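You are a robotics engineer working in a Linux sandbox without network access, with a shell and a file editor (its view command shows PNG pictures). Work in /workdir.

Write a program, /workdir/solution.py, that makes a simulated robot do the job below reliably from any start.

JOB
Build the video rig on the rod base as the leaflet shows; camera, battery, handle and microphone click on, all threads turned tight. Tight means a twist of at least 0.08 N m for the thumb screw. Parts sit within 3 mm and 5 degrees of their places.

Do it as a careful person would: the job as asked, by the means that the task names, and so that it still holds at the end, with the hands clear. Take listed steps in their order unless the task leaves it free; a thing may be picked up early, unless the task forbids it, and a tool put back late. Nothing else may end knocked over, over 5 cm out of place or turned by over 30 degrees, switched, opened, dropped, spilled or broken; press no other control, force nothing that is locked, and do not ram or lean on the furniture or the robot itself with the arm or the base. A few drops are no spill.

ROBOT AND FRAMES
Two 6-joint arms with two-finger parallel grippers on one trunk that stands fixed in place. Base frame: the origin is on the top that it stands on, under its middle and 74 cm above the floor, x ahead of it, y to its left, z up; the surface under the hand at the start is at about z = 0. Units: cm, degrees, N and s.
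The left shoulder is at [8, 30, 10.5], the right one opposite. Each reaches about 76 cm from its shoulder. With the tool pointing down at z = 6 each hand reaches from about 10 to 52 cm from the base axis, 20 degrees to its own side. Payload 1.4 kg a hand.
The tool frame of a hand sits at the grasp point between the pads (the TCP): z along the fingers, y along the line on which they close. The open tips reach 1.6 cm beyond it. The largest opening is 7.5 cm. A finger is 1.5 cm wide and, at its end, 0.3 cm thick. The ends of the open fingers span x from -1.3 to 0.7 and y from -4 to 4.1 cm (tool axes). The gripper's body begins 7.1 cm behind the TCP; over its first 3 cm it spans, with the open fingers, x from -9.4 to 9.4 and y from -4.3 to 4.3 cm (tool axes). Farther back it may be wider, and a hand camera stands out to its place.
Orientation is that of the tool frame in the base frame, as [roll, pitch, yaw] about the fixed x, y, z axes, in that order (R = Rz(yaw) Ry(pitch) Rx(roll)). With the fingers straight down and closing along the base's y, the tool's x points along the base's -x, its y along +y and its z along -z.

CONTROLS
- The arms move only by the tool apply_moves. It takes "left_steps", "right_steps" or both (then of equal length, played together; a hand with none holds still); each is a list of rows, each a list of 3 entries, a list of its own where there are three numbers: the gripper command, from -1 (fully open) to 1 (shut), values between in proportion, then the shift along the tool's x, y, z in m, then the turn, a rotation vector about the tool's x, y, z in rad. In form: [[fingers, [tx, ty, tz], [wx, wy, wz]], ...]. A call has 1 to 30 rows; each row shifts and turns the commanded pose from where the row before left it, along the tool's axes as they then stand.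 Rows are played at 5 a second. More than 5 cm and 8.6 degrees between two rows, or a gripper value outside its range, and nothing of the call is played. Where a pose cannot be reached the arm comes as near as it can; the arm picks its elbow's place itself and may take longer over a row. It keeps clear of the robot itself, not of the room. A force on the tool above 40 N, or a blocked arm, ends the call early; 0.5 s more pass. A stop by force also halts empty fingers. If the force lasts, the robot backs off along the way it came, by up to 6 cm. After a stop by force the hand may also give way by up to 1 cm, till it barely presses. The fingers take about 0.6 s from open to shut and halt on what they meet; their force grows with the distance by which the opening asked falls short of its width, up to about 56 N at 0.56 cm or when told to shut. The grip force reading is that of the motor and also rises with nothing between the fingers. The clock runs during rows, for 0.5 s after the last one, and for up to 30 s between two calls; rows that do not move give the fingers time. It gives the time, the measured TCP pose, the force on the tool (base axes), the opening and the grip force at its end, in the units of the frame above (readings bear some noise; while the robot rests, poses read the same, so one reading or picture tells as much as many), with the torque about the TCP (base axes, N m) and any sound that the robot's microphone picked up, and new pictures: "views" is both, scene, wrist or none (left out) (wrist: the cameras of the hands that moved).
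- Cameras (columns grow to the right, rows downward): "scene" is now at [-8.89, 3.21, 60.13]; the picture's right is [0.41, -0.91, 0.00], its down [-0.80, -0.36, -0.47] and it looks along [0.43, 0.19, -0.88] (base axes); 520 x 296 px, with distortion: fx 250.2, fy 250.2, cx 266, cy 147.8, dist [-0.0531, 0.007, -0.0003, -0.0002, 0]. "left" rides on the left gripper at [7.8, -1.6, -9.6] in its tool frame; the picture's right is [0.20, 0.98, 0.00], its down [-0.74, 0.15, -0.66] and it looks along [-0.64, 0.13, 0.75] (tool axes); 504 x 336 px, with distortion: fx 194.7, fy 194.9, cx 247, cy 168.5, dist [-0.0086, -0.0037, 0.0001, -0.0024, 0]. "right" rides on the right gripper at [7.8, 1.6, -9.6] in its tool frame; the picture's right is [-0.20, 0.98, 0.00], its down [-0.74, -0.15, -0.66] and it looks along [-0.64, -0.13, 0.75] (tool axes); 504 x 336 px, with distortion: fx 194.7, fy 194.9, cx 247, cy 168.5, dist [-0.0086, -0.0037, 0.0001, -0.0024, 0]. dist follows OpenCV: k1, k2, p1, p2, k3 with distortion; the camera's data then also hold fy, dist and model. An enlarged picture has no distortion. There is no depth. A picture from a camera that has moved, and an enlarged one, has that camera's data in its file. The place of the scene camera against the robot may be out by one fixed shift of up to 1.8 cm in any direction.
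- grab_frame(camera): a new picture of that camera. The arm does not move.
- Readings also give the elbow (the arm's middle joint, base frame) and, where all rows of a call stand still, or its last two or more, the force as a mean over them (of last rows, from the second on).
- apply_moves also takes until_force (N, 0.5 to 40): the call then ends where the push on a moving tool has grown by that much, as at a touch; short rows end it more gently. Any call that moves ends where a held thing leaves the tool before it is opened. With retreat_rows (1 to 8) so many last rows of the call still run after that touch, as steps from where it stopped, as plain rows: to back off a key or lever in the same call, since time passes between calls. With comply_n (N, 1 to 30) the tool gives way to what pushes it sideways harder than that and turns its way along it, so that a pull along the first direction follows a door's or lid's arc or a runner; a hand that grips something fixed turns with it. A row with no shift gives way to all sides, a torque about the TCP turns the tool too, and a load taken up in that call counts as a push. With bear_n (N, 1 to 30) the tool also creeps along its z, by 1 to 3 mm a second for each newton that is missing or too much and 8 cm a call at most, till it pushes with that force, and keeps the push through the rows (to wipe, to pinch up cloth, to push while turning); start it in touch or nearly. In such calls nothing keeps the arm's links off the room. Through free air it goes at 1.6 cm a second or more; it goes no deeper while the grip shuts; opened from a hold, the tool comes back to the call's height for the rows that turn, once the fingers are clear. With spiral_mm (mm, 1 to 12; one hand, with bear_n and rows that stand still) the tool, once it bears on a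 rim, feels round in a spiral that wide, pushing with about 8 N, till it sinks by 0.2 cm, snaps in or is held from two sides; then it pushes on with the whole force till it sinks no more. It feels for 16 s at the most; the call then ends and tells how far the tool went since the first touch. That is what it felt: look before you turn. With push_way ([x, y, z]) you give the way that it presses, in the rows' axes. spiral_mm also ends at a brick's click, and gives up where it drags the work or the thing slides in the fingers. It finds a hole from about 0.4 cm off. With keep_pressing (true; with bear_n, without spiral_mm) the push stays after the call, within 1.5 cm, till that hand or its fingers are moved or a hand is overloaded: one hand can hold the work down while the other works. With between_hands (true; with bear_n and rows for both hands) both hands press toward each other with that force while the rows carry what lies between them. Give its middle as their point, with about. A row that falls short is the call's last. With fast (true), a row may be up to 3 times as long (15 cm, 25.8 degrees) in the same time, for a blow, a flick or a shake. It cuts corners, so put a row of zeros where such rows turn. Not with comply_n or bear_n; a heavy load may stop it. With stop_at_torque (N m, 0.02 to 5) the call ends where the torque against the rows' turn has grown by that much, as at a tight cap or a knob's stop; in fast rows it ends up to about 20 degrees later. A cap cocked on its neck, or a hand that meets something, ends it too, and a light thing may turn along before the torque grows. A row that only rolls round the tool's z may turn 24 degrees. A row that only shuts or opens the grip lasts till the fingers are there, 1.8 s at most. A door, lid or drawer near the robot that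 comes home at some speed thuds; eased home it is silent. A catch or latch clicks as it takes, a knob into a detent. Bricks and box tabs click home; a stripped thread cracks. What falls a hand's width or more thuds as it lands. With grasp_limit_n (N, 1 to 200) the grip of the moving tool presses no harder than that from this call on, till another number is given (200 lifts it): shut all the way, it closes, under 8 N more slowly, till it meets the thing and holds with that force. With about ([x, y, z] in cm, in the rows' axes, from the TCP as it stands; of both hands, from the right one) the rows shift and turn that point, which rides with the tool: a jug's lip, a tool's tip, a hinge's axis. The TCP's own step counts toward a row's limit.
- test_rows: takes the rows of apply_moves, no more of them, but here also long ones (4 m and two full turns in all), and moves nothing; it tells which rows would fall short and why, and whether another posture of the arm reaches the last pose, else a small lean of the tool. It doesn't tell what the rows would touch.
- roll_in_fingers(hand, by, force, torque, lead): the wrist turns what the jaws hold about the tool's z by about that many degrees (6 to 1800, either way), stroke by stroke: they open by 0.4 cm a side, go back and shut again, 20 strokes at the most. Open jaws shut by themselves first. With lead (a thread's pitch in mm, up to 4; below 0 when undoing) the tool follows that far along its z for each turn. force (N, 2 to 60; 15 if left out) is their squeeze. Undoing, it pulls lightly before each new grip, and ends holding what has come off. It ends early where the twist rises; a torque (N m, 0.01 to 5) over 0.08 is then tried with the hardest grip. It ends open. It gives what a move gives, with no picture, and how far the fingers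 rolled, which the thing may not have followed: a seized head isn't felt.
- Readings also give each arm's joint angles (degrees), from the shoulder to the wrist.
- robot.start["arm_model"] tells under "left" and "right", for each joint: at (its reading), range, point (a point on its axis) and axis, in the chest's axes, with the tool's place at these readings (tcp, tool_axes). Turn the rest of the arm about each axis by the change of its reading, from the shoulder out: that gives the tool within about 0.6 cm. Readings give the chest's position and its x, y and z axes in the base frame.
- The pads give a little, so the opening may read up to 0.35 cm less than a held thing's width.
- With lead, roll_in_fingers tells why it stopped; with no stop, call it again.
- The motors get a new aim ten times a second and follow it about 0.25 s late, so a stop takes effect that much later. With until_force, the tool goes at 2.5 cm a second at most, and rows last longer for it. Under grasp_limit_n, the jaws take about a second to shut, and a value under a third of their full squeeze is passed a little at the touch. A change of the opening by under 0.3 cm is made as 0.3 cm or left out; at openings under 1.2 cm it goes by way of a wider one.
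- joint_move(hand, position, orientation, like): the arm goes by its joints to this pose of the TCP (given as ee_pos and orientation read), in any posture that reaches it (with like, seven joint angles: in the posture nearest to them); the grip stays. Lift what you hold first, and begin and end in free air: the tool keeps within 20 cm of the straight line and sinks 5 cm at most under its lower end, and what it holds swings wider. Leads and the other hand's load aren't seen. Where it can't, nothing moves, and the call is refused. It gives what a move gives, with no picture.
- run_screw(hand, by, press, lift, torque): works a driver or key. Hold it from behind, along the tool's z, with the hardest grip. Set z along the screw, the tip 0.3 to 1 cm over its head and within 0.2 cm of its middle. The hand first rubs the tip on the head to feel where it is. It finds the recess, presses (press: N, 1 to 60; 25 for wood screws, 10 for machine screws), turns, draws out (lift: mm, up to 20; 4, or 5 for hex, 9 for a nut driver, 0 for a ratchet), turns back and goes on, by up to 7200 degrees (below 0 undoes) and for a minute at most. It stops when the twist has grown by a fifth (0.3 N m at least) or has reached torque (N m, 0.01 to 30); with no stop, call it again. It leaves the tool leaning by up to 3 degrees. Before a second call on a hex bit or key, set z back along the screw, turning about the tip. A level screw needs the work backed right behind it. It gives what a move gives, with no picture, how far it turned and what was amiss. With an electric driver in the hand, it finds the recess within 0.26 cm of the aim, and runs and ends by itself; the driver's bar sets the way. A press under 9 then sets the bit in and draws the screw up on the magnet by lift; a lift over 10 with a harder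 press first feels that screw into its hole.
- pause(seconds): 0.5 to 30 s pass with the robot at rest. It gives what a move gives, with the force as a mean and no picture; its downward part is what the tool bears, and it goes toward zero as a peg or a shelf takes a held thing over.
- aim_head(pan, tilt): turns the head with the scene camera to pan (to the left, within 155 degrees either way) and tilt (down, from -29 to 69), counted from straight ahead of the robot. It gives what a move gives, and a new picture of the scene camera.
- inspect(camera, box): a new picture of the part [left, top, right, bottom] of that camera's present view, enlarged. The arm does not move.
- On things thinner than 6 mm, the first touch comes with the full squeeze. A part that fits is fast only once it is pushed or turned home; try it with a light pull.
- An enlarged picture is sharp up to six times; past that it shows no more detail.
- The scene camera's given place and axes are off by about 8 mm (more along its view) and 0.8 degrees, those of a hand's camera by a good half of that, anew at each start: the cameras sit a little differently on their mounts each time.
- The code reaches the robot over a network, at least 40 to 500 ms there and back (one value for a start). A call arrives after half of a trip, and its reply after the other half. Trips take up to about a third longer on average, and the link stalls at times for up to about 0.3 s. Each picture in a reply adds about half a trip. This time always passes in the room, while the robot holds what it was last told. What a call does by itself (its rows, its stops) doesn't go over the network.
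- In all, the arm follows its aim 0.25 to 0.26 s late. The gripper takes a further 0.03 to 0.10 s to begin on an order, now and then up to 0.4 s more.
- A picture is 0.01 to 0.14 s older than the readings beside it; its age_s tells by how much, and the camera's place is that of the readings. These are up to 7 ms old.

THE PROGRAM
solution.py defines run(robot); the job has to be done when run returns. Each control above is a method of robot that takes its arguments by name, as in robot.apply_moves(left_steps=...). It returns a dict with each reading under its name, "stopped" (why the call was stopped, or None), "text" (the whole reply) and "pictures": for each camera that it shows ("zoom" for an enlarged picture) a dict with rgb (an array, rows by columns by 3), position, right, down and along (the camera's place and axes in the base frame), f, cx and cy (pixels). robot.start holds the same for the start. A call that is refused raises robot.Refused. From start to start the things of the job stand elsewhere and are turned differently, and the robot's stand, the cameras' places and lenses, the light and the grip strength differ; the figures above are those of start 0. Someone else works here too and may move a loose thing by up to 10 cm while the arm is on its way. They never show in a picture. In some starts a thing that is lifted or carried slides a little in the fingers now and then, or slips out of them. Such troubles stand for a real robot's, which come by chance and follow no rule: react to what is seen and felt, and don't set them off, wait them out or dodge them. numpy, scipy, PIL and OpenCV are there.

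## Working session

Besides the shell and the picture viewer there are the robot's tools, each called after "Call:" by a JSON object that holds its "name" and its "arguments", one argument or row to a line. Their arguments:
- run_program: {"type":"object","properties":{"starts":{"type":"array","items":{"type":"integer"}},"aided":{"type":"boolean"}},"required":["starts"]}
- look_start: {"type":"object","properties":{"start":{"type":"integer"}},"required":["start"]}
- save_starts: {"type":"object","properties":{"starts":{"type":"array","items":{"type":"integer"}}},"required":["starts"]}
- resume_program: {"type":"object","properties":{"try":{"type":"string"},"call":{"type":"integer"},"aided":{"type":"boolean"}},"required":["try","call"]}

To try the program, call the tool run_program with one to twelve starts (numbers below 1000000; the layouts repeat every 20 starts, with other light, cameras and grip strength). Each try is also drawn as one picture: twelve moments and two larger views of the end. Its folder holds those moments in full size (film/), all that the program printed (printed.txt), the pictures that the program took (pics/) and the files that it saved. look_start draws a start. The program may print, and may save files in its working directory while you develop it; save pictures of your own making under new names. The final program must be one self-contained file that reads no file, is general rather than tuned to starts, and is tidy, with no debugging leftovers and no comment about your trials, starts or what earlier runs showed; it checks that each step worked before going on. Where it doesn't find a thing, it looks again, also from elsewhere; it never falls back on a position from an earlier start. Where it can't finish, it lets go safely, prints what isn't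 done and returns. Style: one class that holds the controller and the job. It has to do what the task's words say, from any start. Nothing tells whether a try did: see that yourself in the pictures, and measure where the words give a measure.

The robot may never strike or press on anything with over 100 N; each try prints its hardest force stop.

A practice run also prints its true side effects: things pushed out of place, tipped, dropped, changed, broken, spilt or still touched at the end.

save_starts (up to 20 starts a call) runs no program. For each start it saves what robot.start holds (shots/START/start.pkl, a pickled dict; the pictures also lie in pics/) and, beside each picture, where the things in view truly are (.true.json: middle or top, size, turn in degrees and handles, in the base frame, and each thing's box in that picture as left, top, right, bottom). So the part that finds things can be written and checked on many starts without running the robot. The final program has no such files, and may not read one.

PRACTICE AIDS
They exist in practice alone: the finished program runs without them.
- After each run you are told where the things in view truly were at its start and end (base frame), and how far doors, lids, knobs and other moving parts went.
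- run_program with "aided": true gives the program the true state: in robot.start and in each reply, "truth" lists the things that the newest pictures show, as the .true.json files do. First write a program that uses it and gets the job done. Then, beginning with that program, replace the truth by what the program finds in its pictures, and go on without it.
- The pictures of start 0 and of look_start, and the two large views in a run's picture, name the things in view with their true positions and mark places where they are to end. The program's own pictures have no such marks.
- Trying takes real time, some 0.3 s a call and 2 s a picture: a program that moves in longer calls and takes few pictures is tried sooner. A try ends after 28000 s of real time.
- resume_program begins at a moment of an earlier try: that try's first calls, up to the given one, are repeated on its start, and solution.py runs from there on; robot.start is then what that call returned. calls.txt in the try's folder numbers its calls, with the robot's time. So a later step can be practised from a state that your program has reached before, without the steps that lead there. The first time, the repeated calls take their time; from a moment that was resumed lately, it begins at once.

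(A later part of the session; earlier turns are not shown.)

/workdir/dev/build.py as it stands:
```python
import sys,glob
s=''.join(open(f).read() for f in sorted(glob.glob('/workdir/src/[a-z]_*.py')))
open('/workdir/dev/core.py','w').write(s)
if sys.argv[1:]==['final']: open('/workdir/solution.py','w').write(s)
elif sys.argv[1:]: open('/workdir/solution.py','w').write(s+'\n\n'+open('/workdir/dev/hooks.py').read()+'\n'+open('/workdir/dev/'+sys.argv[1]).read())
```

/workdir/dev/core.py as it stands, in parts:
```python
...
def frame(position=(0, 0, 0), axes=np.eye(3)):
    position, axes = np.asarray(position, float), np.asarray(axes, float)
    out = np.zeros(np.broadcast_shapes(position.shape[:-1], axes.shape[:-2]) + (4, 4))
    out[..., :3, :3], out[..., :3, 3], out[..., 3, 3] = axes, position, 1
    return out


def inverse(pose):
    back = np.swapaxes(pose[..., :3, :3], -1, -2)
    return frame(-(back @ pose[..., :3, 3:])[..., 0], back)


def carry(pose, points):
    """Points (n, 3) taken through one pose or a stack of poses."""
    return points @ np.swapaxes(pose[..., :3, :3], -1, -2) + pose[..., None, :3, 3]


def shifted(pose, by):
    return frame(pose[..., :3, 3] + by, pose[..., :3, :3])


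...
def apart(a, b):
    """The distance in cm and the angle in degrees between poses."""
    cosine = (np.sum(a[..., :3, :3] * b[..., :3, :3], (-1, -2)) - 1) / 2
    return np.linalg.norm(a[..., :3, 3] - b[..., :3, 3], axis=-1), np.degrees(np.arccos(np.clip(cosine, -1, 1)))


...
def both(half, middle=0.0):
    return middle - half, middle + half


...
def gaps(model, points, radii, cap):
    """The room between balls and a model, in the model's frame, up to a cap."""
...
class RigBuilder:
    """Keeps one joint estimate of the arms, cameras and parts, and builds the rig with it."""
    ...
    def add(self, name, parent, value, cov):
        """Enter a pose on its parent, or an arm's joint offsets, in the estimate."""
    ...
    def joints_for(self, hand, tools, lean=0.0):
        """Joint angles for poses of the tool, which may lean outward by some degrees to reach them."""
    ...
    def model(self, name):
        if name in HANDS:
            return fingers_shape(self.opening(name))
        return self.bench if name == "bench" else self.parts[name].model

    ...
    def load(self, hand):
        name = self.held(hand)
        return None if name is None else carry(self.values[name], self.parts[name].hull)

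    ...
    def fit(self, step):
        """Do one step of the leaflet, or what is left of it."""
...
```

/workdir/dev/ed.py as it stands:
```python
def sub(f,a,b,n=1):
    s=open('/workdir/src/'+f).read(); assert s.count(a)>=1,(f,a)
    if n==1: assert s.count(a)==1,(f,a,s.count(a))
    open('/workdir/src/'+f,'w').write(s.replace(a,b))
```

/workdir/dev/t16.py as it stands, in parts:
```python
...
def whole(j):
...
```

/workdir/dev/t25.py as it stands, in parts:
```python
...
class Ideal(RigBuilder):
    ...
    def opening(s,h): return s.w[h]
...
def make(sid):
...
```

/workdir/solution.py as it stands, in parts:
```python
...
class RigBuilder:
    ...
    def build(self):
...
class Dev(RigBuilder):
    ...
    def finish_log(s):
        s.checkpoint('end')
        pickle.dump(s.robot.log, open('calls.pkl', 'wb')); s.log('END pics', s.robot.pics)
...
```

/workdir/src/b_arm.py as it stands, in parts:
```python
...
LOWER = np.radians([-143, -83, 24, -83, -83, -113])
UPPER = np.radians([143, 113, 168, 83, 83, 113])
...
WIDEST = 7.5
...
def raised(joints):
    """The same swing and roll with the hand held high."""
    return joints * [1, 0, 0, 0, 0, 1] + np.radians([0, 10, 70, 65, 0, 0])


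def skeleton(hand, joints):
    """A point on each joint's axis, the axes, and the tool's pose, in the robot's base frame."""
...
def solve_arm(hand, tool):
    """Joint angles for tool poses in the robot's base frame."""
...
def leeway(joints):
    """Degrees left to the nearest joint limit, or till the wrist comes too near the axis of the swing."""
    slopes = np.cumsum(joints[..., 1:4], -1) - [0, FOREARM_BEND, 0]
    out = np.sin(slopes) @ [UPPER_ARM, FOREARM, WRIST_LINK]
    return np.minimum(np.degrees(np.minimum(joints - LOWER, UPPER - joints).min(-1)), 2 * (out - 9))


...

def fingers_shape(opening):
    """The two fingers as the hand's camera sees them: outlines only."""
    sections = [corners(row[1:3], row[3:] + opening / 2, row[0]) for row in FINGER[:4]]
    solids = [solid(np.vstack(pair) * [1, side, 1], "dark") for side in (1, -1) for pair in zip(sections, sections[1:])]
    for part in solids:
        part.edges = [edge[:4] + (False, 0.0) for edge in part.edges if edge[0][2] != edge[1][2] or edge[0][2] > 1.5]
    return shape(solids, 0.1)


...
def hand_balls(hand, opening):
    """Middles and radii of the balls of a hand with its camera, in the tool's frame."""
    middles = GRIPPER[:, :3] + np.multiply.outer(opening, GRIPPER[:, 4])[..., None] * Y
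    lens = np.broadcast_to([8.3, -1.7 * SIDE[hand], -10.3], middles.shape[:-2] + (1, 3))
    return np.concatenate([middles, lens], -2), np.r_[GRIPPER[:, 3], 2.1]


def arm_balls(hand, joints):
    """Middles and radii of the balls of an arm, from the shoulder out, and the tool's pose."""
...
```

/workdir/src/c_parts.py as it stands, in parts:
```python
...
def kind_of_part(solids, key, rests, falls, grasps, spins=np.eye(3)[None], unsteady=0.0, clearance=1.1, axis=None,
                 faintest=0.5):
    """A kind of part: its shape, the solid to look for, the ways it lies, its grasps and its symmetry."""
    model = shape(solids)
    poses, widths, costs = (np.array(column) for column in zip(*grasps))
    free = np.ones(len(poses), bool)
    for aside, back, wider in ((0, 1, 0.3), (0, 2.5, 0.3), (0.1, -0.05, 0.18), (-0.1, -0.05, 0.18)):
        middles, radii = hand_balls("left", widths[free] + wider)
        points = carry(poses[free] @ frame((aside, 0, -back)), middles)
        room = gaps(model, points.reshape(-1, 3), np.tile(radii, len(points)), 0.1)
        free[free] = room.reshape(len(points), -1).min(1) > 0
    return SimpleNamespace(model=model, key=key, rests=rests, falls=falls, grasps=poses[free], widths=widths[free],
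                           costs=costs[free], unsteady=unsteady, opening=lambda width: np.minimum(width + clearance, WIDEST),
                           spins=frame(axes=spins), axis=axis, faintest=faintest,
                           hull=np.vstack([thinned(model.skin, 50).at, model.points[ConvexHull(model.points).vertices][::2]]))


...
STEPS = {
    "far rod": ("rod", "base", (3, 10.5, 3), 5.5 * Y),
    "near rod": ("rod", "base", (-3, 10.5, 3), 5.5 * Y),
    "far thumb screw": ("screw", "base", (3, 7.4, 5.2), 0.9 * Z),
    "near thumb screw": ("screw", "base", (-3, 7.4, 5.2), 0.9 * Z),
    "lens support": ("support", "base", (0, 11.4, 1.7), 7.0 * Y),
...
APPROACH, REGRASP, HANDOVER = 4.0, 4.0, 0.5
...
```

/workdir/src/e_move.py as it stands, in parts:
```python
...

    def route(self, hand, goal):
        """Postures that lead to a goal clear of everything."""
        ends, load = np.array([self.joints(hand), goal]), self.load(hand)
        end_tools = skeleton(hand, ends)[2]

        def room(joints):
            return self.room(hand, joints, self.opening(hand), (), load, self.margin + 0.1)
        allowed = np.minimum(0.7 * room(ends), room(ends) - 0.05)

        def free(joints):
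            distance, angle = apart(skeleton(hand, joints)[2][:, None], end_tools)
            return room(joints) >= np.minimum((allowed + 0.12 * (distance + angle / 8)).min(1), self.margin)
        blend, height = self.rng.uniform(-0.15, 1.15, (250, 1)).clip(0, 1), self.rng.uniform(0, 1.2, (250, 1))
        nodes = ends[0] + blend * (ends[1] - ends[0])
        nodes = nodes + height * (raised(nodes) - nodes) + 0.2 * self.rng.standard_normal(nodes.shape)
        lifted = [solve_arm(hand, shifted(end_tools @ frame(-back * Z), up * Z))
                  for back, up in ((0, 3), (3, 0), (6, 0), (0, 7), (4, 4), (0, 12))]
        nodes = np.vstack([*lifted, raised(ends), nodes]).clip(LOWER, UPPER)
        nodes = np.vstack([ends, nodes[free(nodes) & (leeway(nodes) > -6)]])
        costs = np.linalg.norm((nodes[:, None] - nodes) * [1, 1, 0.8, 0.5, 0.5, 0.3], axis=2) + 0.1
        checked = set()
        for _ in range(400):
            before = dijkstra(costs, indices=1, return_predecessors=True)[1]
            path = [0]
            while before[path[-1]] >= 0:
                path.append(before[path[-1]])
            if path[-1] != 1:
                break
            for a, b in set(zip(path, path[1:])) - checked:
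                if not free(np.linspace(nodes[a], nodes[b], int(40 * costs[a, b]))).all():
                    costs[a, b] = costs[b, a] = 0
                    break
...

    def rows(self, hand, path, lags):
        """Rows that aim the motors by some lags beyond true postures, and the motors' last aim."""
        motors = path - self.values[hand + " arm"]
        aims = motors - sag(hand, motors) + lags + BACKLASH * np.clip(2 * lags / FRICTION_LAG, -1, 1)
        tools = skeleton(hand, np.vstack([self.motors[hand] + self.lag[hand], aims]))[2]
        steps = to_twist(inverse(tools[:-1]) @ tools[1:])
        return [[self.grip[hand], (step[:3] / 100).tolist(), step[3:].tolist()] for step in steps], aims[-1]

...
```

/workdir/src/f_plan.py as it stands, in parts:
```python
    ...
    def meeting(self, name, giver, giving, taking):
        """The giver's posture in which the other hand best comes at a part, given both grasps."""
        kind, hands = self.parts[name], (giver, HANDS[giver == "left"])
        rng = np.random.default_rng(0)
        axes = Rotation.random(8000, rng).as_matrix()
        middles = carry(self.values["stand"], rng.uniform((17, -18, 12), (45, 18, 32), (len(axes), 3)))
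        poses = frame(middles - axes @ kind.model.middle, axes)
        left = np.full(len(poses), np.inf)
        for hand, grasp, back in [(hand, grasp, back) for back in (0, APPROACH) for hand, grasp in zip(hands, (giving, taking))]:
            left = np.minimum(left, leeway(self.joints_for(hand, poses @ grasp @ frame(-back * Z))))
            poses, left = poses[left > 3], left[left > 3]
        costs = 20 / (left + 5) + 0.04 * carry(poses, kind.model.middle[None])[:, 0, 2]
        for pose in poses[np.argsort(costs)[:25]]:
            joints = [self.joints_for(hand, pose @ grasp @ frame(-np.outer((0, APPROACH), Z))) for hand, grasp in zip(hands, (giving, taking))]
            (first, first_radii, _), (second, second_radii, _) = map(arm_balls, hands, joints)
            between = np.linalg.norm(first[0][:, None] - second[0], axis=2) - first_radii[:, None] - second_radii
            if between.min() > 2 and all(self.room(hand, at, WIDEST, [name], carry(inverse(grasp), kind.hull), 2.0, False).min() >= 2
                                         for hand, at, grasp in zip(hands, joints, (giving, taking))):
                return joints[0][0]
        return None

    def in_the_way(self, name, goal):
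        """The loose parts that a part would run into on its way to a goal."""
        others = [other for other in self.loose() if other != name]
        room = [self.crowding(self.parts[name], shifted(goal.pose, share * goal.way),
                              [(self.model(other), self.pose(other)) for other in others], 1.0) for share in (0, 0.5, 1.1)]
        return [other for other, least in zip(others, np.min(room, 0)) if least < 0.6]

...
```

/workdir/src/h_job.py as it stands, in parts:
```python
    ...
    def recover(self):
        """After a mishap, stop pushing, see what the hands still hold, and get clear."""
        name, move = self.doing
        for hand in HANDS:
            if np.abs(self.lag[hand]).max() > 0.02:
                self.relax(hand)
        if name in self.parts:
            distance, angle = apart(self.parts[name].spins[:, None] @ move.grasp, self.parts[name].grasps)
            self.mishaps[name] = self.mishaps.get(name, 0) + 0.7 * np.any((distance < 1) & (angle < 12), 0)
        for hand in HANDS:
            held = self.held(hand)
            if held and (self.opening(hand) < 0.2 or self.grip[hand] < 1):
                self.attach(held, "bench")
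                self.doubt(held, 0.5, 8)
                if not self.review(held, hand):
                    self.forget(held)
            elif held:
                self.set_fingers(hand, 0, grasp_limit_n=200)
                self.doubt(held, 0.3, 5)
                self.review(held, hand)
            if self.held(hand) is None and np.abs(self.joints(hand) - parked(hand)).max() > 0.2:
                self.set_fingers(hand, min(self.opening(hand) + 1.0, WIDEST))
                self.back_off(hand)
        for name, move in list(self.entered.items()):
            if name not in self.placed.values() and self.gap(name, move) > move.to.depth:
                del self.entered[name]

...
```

```bash
cd /workdir/dev; python3 - <<'EOF'
from ed import sub
s=open('/workdir/src/c_parts.py').read()
a=s.index('    free = np.ones(len(poses), bool)\n');b=s.index('    return SimpleNamespace(model=model, key=key')
s=s[:a]+'''
    def clear(which, tests):
        for aside, back, wider in tests:
            middles, radii = hand_balls("left", widths[which] + wider)
            points = carry(poses[which] @ frame((aside, 0, -back)), middles)
            room = gaps(model, points.reshape(-1, 3), np.tile(radii, len(points)), 0.1)
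            which = which[room.reshape(len(points), -1).min(1) > 0]
        return which
    free = clear(np.arange(len(poses)), [(0, back, 0.3) for back in (0, 1, 2.5)])
    costs = costs + 3 * ~np.isin(np.arange(len(poses)), clear(free, [(aside, -0.05, 0.18) for aside in (0.1, -0.1)]))
'''+s[b:]
open('/workdir/src/c_parts.py','w').write(s)
s=open('/workdir/src/f_plan.py').read()
a=s.index('        left = np.full(len(poses), np.inf)\n        for hand, grasp, back in');b=s.index('    def in_the_way')
s=s[:a]+'''        left, backs = np.full(len(poses), np.inf), frame(-np.outer((0, APPROACH, 2.2 * APPROACH), Z))
        for back, (hand, grasp) in itertools.product(backs, zip(hands, (giving, taking))):
            left = np.minimum(left, leeway(self.joints_for(hand, poses @ grasp @ back)))
            poses, left = poses[left > 3], left[left > 3]
        costs = 20 / (left + 5) + 0.04 * carry(poses, kind.model.middle[None])[:, 0, 2]
        for pose in poses[np.argsort(costs)[:25]]:
            joints = [self.joints_for(hand, pose @ grasp @ backs) for hand, grasp in zip(hands, (giving, taking))]
            (first, first_radii, _), (second, second_radii, _) = map(arm_balls, hands, joints)
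            between = np.linalg.norm(first[0][:, None] - second[0], axis=2) - first_radii[:, None] - second_radii
            if between.min() > 2 and all(self.room(hand, at, WIDEST, [name], carry(inverse(grasp), kind.hull), 2.0, False).min() >= 2
                                         for hand, at, grasp in zip(hands, joints, (giving, taking))):
                return joints[0][0]
        return None

'''+s[b:]
open('/workdir/src/f_plan.py','w').write(s)
sub('e_move.py','''        lifted = [solve_arm(hand, shifted(end_tools @ frame(-back * Z), up * Z))
                  for back, up in ((0, 3), (3, 0), (6, 0), (0, 7), (4, 4), (0, 12))]
        nodes = np.vstack([*lifted, raised(ends), nodes]).clip(LOWER, UPPER)
''','''        lifted = np.vstack([solve_arm(hand, shifted(end_tools @ frame(-back * Z), up * Z))
                            for back, up in ((0, 3), (2.5, 0), (5, 0), (9, 0), (0, 7), (4, 4), (0, 12))]).clip(LOWER, UPPER)
        around = np.repeat(lifted, 6, 0) + 0.15 * self.rng.standard_normal((6 * len(lifted), 6))
        nodes = np.vstack([lifted, around, raised(ends), nodes]).clip(LOWER, UPPER)
''')
sub('h_job.py','0.7 * np.any((distance < 1) & (angle < 12), 0)','1.2 * np.any((distance < 1.5) & (angle < 17), 0)')
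EOF
python3 build.py x3.py
(OMP_NUM_THREADS=1 timeout 560 python3 t25.py 0 1 2 3 4 > /tmp/a.txt 2>&1 &  OMP_NUM_THREADS=1 timeout 560 python3 t25.py 5 6 7 8 9 10 14 19 26 > /tmp/b.txt 2>&1; wait); cat /tmp/a.txt /tmp/b.txt
```

```text
== 017_start0 [25.  7.] []  rod1:l4>0 rod2:l7>7 thu2:l28 thu2:rH97>S22 thu2:l0>0 thu1:l25 thu1:rH66>S30 thu1:l0>0 len:l27>T30 len:l7>7 cam:r31 cam:lH53>7 !!no clear way for the right arm ['present', 'travel', 'park']>7 hoo:l22>22 gre:l30>30 ora:l30>30 bat:r15>75 han:r43 han:lH75>44 mic:r44>79 [74s]
== 018_start2 [30.  7.] []  rod2:l6>7 rod1:l7>7 thu2:l14 thu2:rH101>S37 thu2:l0>0 thu1:r27>T30 thu1:r30 thu1:lH96>0 len:l7>7 cam:l44 cam:rH62 !!no clear way for the right arm ['seize', 'seize', 'travel'] cam:rH62>52 hoo:l23>22 gre:l30>30 ora:l30>30 bat:r46 bat:lH64>30 han:r27>90 mic:l37 mic:rH53>33 [89s]
== 019_start1 [30.  7.] []  rod2:l1>0 len:l7>A7 rod1:l3>0 thu1:r20 thu1:lH63>0 thu2:l15 thu2:rH65>S22 thu2:l0>0 len:l7>7 cam:r33 cam:lH54>7 hoo:l13>T15 hoo:l7>7 gre:l30>30 ora:l30>30 bat:r35 bat:lH84>30 han:r37>37 mic:r6>75 [64s]
== 019_start3 [30. -8.] []  len:l15>A15 rod1:l7>7 rod2:l7>16 thu2:l41 thu2:rH80>0 thu1:l13 thu1:rH68>0 len:l15>15 cam:r32 cam:lH73>22 hoo:l22>22 gre:l30>30 ora:l30>30 bat:r31>60 han:r44 han:lH75>44 mic:r18>75 [44s]
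== 019_start4 [30.  2.] []  rod1:l7>A7 rod2:l1>15 rod1:l7>7 thu1:r18 thu1:lH85>0 thu2:l14 thu2:rH101>S45 thu2:l0>0 len:l0>0 cam:l60 cam:rH76>52 !!no clear way for the right arm ['fit', 'click', 'travel'] hoo:l8>T7 hoo:l15>15 gre:l30>30 ora:l30>30 bat:r23>68 han:r11 han:lH58>37 mic:r45 mic:lH48>33 [90s]
== 019_start5 [30. 12.] []  rod1:l5>15 len:l22>A22 rod2:l7>7 thu2:r16 thu2:lH77>0 thu1:l5>T0 thu1:r7 thu1:lH66>0 len:l15>15 cam:r34 cam:lH89 !!no clear way for the left arm ['seize', 'seize', 'travel'] cam:lH89 !!no clear way for the left arm ['seize', 'seize', 'travel'] cam:lH89 !!no clear way for the left arm ['seize', 'seize', 'travel'] cam:lH89 !!no clear way for the left arm ['seize', 'seize', 'travel'] cam:lH89 !!no clear way for the left arm ['seize', 'seize', 'travel']>T60 cam:l15>15 hoo:l7>7 gre:l30>30 ora:l30>30 bat:r7>T6 bat:r30>60 han:r37>37 mic:l5>90 [136s]
== 019_start6 [30. -8.] []  rod2:l7>7 len:l7>A7 rod1:l1>30 thu1:r19 thu1:lH97>0 thu2:r26 thu2:lH63>0 len:l7>7 cam:l47 cam:rH80>0 hoo:l13>15 gre:l30>30 ora:l30>30 bat:r23>67 han:r44 han:lH75>44 mic:r16>90 [39s]
== 019_start8 [30. -8.] []  len:l14>A15 rod1:r21>21 rod2:l0>30 thu1:r12 thu1:lH66>0 thu2:r5 thu2:lH66>0 len:l15>15 cam:r21 cam:lH34>30 hoo:l15>T15 hoo:r45>45 gre:l30>30 ora:l30>30 bat:r21 bat:lH81>22 han:r30>30 mic:r11>75 [53s]
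== 019_start9 [30. -8.] []  rod1:l1>15 rod2:l8>16 thu1:l29 thu1:rH75>0 thu2:l44 thu2:rH58>0 len:l3>0 cam:r22 cam:lH34>30 hoo:l15>T15 hoo:r45>45 gre:l30>30 ora:l30>30 bat:r28 bat:lH87>29 han:r43 han:lH75>44 mic:r17>20 [41s]
```

```bash
cd /workdir/dev; cat > t26.py <<'EOF'
from t25 import *
def diag(j,h,q):
    print(h,np.degrees(q).round(),leeway(q).round(1),'R',np.degrees(j.joints('right')).round(),'L',np.degrees(j.joints('left')).round())
    for e in (j.joints(h),q):
      tool=j.values['stand']@skeleton(h,e)[2];print(' end',tool[:3,3],tool[:3,2])
      for back,up in ((0,0),(0,3),(2.5,0),(5,0),(9,0),(0,7),(4,4),(0,12)):
        t=shifted(tool@frame(-back*Z),up*Z);qq=j.joints_for(h,t);c=qq.clip(LOWER,UPPER)[None]
        print('  ',back,up,np.degrees(qq).round(),leeway(qq).round(1),j.room(h,c,j.opening(h),(),j.load(h),3.0),j.room(h,c,j.opening(h),list(j.parts),j.load(h),3.0),j.room(h,c,j.opening(h),list(j.parts),j.load(h),3.0,False))
class D(Ideal):
    def route(s,h,q):
        try: return RigBuilder.route(s,h,q)
        except RuntimeError: print(s.txt[-60:]);diag(s,h,q);raise SystemExit
import t25;t25.Ideal=D
j,ds=make(sys.argv[1])
for step in STEPS: j.fit(step)
EOF
(python3 t26.py 019_start5 > /tmp/a.txt &  python3 t26.py 019_start4 > /tmp/b.txt; wait); cat /tmp/a.txt /tmp/b.txt
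```

```text
0 thu1:l5>T0 thu1:r7 thu1:lH66>0 len:l15>15 cam:r34 cam:lH89
left [-67.  19. 115. -44. -60. -49.] 23.4 R [  4.  -6. 125.  10. -48.  91.] L [120.  25.  65.  55.   0.   0.]
 end [-47.91  59.42  18.25] [-0.29  0.5  -0.82]
   0 0 [120.  25.  65.  55.   0.  -0.] 23.0 [3.] [3.] [3.]
   0 3 [120.  28.  54.  64.   0.  -0.] 19.4 [3.] [3.] [3.]
   2.5 0 [120.  23.  64.  59.   0.   0.] 23.0 [3.] [3.] [3.]
   5 0 [120.  21.  61.  63.   0.   0.] 20.0 [3.] [3.] [3.]
   9 0 [120.  19.  56.  70.   0.   0.] 12.6 [3.] [3.] [3.]
   0 7 [120.  38.  26.  81.   0.  -0.] 1.9 [3.] [3.] [3.]
   4 4 [120.  28.  43.  74.   0.  -0.] 8.5 [3.] [3.] [3.]
   0 12 [120.  40.  14.  91.   0.  -0.] -10.2 [3.] [3.] [3.]
 end [  7.22 -24.06  19.7 ] [ 0.99 -0.14 -0.  ]
   0 0 [-67.  19. 115. -44. -60. -49.] 23.4 [0.67] [0.67] [3.]
   0 3 [-67.  16. 112. -37. -60. -49.] 23.4 [-1.22] [0.71] [3.]
   2.5 0 [-71.  16. 119. -44. -63. -49.] 20.2 [0.89] [0.89] [3.]
   5 0 [-74.  14. 121. -45. -66. -49.] 16.7 [2.33] [2.33] [3.]
   9 0 [-80.  11. 125. -45. -72. -49.] 10.9 [2.6] [2.6] [2.6]
   0 7 [-67.  13. 106. -28. -60. -49.] 23.4 [-2.23] [-2.23] [3.]
   4 4 [-73.  11. 115. -36. -65. -49.] 18.1 [1.08] [1.32] [3.]
   0 12 [-67.  11.  97. -17. -60. -49.] 23.4 [0.45] [0.45] [3.]
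u2:l14 thu2:rH101>S45 thu2:l0>0 len:l0>0 cam:l60 cam:rH76>52
right [ 60.  27.  63.  79.   1. -59.] 4.3 R [ 42.   2. 116.  21. -36. -35.] L [120.  25.  65.  55.   0.   0.]
 end [-0.   -0.25 11.5 ] [-0.    0.79 -0.61]
   0 0 [ 42.   2. 116.  21. -36. -35.] 42.1 [0.45] [3.] [3.]
   0 3 [ 42.   0. 111.  28. -36. -35.] 42.1 [1.78] [3.] [3.]
   2.5 0 [ 39.  -2. 116.  27. -38. -37.] 39.6 [0.57] [3.] [3.]
   5 0 [ 36.  -4. 114.  33. -40. -40.] 37.2 [1.9] [3.] [3.]
   9 0 [ 30.  -8. 111.  43. -43. -46.] 33.7 [3.] [3.] [3.]
   0 7 [ 42.   0. 102.  37. -36. -35.] 42.1 [3.] [3.] [3.]
   4 4 [ 37.  -4. 106.  39. -39. -39.] 38.1 [3.] [3.] [3.]
   0 12 [ 42.   1.  89.  49. -36. -35.] 34.3 [3.] [3.] [3.]
 end [-0.26  1.49 16.06] [ 0.11  0.16 -0.98]
   0 0 [ 60.  27.  63.  79.   1. -59.] 4.3 [2.21] [3.] [3.]
   0 3 [ 60.  30.  52.  87.   1. -59.] -4.4 [3.] [3.] [3.]
   2.5 0 [ 60.  28.  56.  85.   1. -59.] -1.9 [3.] [3.] [3.]
   5 0 [ 60.  29.  48.  92.   1. -59.] -8.9 [3.] [3.] [3.]
   9 0 [ 60.  42.  14. 113.   1. -59.] -29.9 [3.] [3.] [3.]
   0 7 [ 60.  42.  20. 107.   1. -59.] -24.2 [3.] [3.] [3.]
   4 4 [ 60.  44.  14. 111.   1. -59.] -28.5 [3.] [3.] [3.]
   0 12 [ 60.  41.  14. 114.   1. -59.] -30.8 [3.] [3.] [3.]
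```

```bash
cd /workdir/dev; python3 - <<'EOF'
from ed import sub
s=open('/workdir/src/e_move.py').read()
a=s.index('    def route(self, hand, goal):');b=s.index('    def rows(self')
s=s[:a]+'''    def route(self, hand, goal):
        """Postures that lead to a goal clear of everything; away from both ends the room has to widen."""
        ends, load = np.array([self.joints(hand), goal]), self.load(hand)
        end_tools = skeleton(hand, ends)[2]
        lifted = np.vstack([solve_arm(hand, shifted(end_tools @ frame(-back * Z), up * Z))
                            for back, up in ((0, 3), (2.5, 0), (5, 0), (9, 0), (0, 7), (4, 4), (0, 12))]).clip(LOWER, UPPER)

        def room(joints):
            return self.room(hand, joints, self.opening(hand), (), load, self.margin + 0.1)
        allowed = np.minimum(0.7 * room(ends), room(ends) - 0.05)
        for widening, count, scatter in ((0.12, 250, 0.2), (0.05, 400, 0.35), (0.02, 600, 0.5)):
            def free(joints):
                distance, angle = apart(skeleton(hand, joints)[2][:, None], end_tools)
                return room(joints) >= np.minimum((allowed + widening * (distance + angle / 8)).min(1), self.margin)
            blend, height = self.rng.uniform(-0.15, 1.15, (count, 1)).clip(0, 1), self.rng.uniform(0, 1.2, (count, 1))
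            nodes = ends[0] + blend * (ends[1] - ends[0])
            nodes = np.vstack([nodes + height * (raised(nodes) - nodes), np.repeat(lifted, count // 50, 0)])
            nodes = np.vstack([lifted, raised(ends), nodes + scatter * self.rng.standard_normal(nodes.shape)]).clip(LOWER, UPPER)
            path = shortest_way(np.vstack([ends, nodes[free(nodes) & (leeway(nodes) > -6)]]), free)
            if path is not None:
                return path
        raise RuntimeError(f"no clear way for the {hand} arm")

'''+s[b:]
open('/workdir/src/e_move.py','w').write(s)
s=open('/workdir/src/b_arm.py').read()
a=s.index('def fingers_shape')
s=s[:a]+'''def shortest_way(nodes, free):
    """A chain of postures from the first node to the second; its legs are checked only as they are needed."""
    lengths = np.linalg.norm((nodes[:, None] - nodes) * [1, 1, 0.8, 0.5, 0.5, 0.3], axis=2) + 0.1
    near = lengths <= np.sort(lengths)[:, :12].max(1)
    costs, checked = lengths.copy(), set()
    for attempt in range(300):
        if attempt == 25:
            costs *= near | near.T
        before = dijkstra(costs, indices=1, return_predecessors=True)[1]
        path = [0]
        while before[path[-1]] >= 0:
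            path.append(before[path[-1]])
        if path[-1] != 1:
            break
        for a, b in sorted(set(zip(path, path[1:])) - checked):
            if not free(np.linspace(nodes[a], nodes[b], int(40 * lengths[a, b]))).all():
                costs[a, b] = costs[b, a] = 0
                break
            checked.add((a, b))
        else:
            return nodes[path]
    return None


'''+s[a:]
open('/workdir/src/b_arm.py','w').write(s)
sub('f_plan.py','''        costs = 20 / (left + 5) + 0.04 * carry(poses, kind.model.middle[None])[:, 0, 2]
''','''        costs = 20 / (left + 5) + 0.04 * carry(poses, kind.model.middle[None])[:, 0, 2]
        costs += sum(2 * (np.abs(self.joints_for(hand, poses @ grasp)[:, 0]) - 0.9).clip(0) for hand, grasp in zip(hands, (giving, taking)))
''')
sub('f_plan.py','''            (first, first_radii, _), (second, second_radii, _) = map(arm_balls, hands, joints)
            between = np.linalg.norm(first[0][:, None] - second[0], axis=2) - first_radii[:, None] - second_radii
            if between.min() > 2 and all(''','''            if room_between_arms(hands, joints) > 2 and all(''')
sub('f_plan.py','''self.room(hand, at, WIDEST, [name], carry(inverse(grasp), kind.hull), 2.0, False).min() >= 2
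                                         for hand, at, grasp in zip(hands, joints, (giving, taking))):''','''
                    self.room(hand, at, WIDEST, [name], carry(inverse(grasp), kind.hull), 2.0, False).min() >= 2
                    for hand, at, grasp in zip(hands, joints, (giving, taking))):''')
s=open('/workdir/src/c_parts.py').read()
s+='''

def room_between_arms(hands, postures):
    """The least room between each arm and the other arm with its hand, over some postures of both."""
    arms, wholes = [], []
    for hand, joints in zip(hands, postures):
        (links, link_radii, tools), (middles, radii) = arm_balls(hand, joints), hand_balls(hand, WIDEST)
        arms.append((links.reshape(-1, 3), np.tile(link_radii, len(joints))))
        wholes.append((np.concatenate([links, carry(tools, middles)], 1).reshape(-1, 3), np.tile(np.r_[link_radii, radii], len(joints))))
    return min((cdist(arm[0], whole[0]) - arm[1][:, None] - whole[1]).min() for arm, whole in zip(arms, wholes[::-1]))
'''
open('/workdir/src/c_parts.py','w').write(s)
EOF
python3 build.py x3.py
(OMP_NUM_THREADS=1 timeout 560 python3 t25.py 0 1 2 3 4 > /tmp/a.txt 2>&1 &  OMP_NUM_THREADS=1 timeout 560 python3 t25.py 5 6 7 8 9 10 14 19 26 > /tmp/b.txt 2>&1; wait); cat /tmp/a.txt /tmp/b.txt
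```

```text
== 017_start0 [25.  7.] []  rod1:l4>0 rod2:l7>7 thu2:l28 thu2:rH97>S22 thu2:l0>0 thu1:l25 thu1:rH66>S30 thu1:l0>0 len:l27>T30 len:l7>7 cam:r31 cam:lH53>7 hoo:l22>22 gre:l30>30 ora:l30>30 bat:r15>75 han:r43 han:lH75>44 mic:r44>79 [66s]
== 018_start2 [30.  7.] []  rod2:l6>7 rod1:l7>7 thu2:l14 thu2:rH101>S37 thu2:l0>0 thu1:r27>T30 thu1:r30 thu1:lH96>0 len:l7>7 cam:l44 cam:rH62>52 hoo:l23>22 gre:l30>30 ora:l30>30 bat:r46 bat:lH64>30 han:r27>90 mic:l37 mic:rH53>33 [83s]
== 019_start1 [30.  7.] []  rod2:l1>0 len:l7>A7 rod1:l3>0 thu1:r20 thu1:lH63>0 thu2:l15 thu2:rH65>S22 thu2:l0>0 len:l7>7 cam:r33 cam:lH54>7 hoo:l13>T15 hoo:l7>7 gre:l30>30 ora:l30>30 bat:r35 bat:lH84>30 han:r37>37 mic:r6>75 [60s]
== 019_start3 [30. -8.] []  len:l15>A15 rod1:l7>7 rod2:l7>16 thu2:l41 thu2:rH80>0 thu1:l13 thu1:rH68>0 len:l15>15 cam:r32 cam:lH73>22 hoo:l22>22 gre:l30>30 ora:l30>30 bat:r31>60 han:r44 han:lH75>44 mic:r18>75 [43s]
== 019_start4 [30.  2.] []  rod1:l7>A7 rod2:l1>15 rod1:l7>7 thu1:r18 thu1:lH77>0 thu2:l14 thu2:rH101>S45 thu2:l0>0 len:l0>0 cam:l60 cam:rH76>52 hoo:l8>T7 hoo:l15>15 gre:l30>30 ora:l30>30 bat:r23>68 han:r11 han:lH50>37 mic:r45 mic:lH48>33 [80s]
== 019_start5 [30. 12.] []  rod1:l5>15 len:l22>A22 rod2:l7>7 thu2:r16 thu2:lH77>0 thu1:l5>T0 thu1:r7 thu1:lH66>0 len:l15>15 cam:r34 cam:lH93>45 hoo:l7>7 gre:l30>30 ora:l30>30 bat:r7>T6 bat:r30>60 han:r37>37 mic:l5>90 [88s]
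== 019_start6 [30. -8.] []  rod2:l7>7 len:l7>A7 rod1:l1>30 thu1:r19 thu1:lH97>0 thu2:r26 thu2:lH63>0 len:l7>7 cam:l47 cam:rH80>0 hoo:l13>15 gre:l30>30 ora:l30>30 bat:r23>67 han:r44 han:lH75>44 mic:r16>90 [40s]
== 019_start8 [30. -8.] []  len:l14>A15 rod1:r21>21 rod2:l0>30 thu1:r12 thu1:lH66>0 thu2:r5 thu2:lH66>0 len:l15>15 cam:r21 cam:lH34>30 hoo:l15>T15 hoo:r45>45 gre:l30>30 ora:l30>30 bat:r21 bat:lH81>22 han:r30>30 mic:r11>75 [52s]
== 019_start9 [30. -8.] []  rod1:l1>15 rod2:l8>16 thu1:l29 thu1:rH75>0 thu2:l44 thu2:rH58>0 len:l3>0 cam:r22 cam:lH34>30 hoo:l15>T15 hoo:r45>45 gre:l30>30 ora:l30>30 bat:r28 bat:lH87>29 han:r43 han:lH75>44 mic:r17>20 [44s]
```

```bash
cd /workdir; du -sh runs/044_start4/* | sort -h | tail -4; du -sh runs; df -h . | tail -1; cat > dev/x5.py <<'EOF'
def run(robot):
    j=Dev(robot);j.patience=9
    try: j.build()
    finally: j.finish_log()
EOF
python3 dev/build.py x5.py; python3 -c "import ast;ast.parse(open('solution.py').read())"
```

```text
2.4M	runs/044_start4/film
20M	runs/044_start4/ov
31M	runs/044_start4/pics
43M	runs/044_start4/ck
860M	runs
/dev/vda        252G  2.5G   79G   3% /
```

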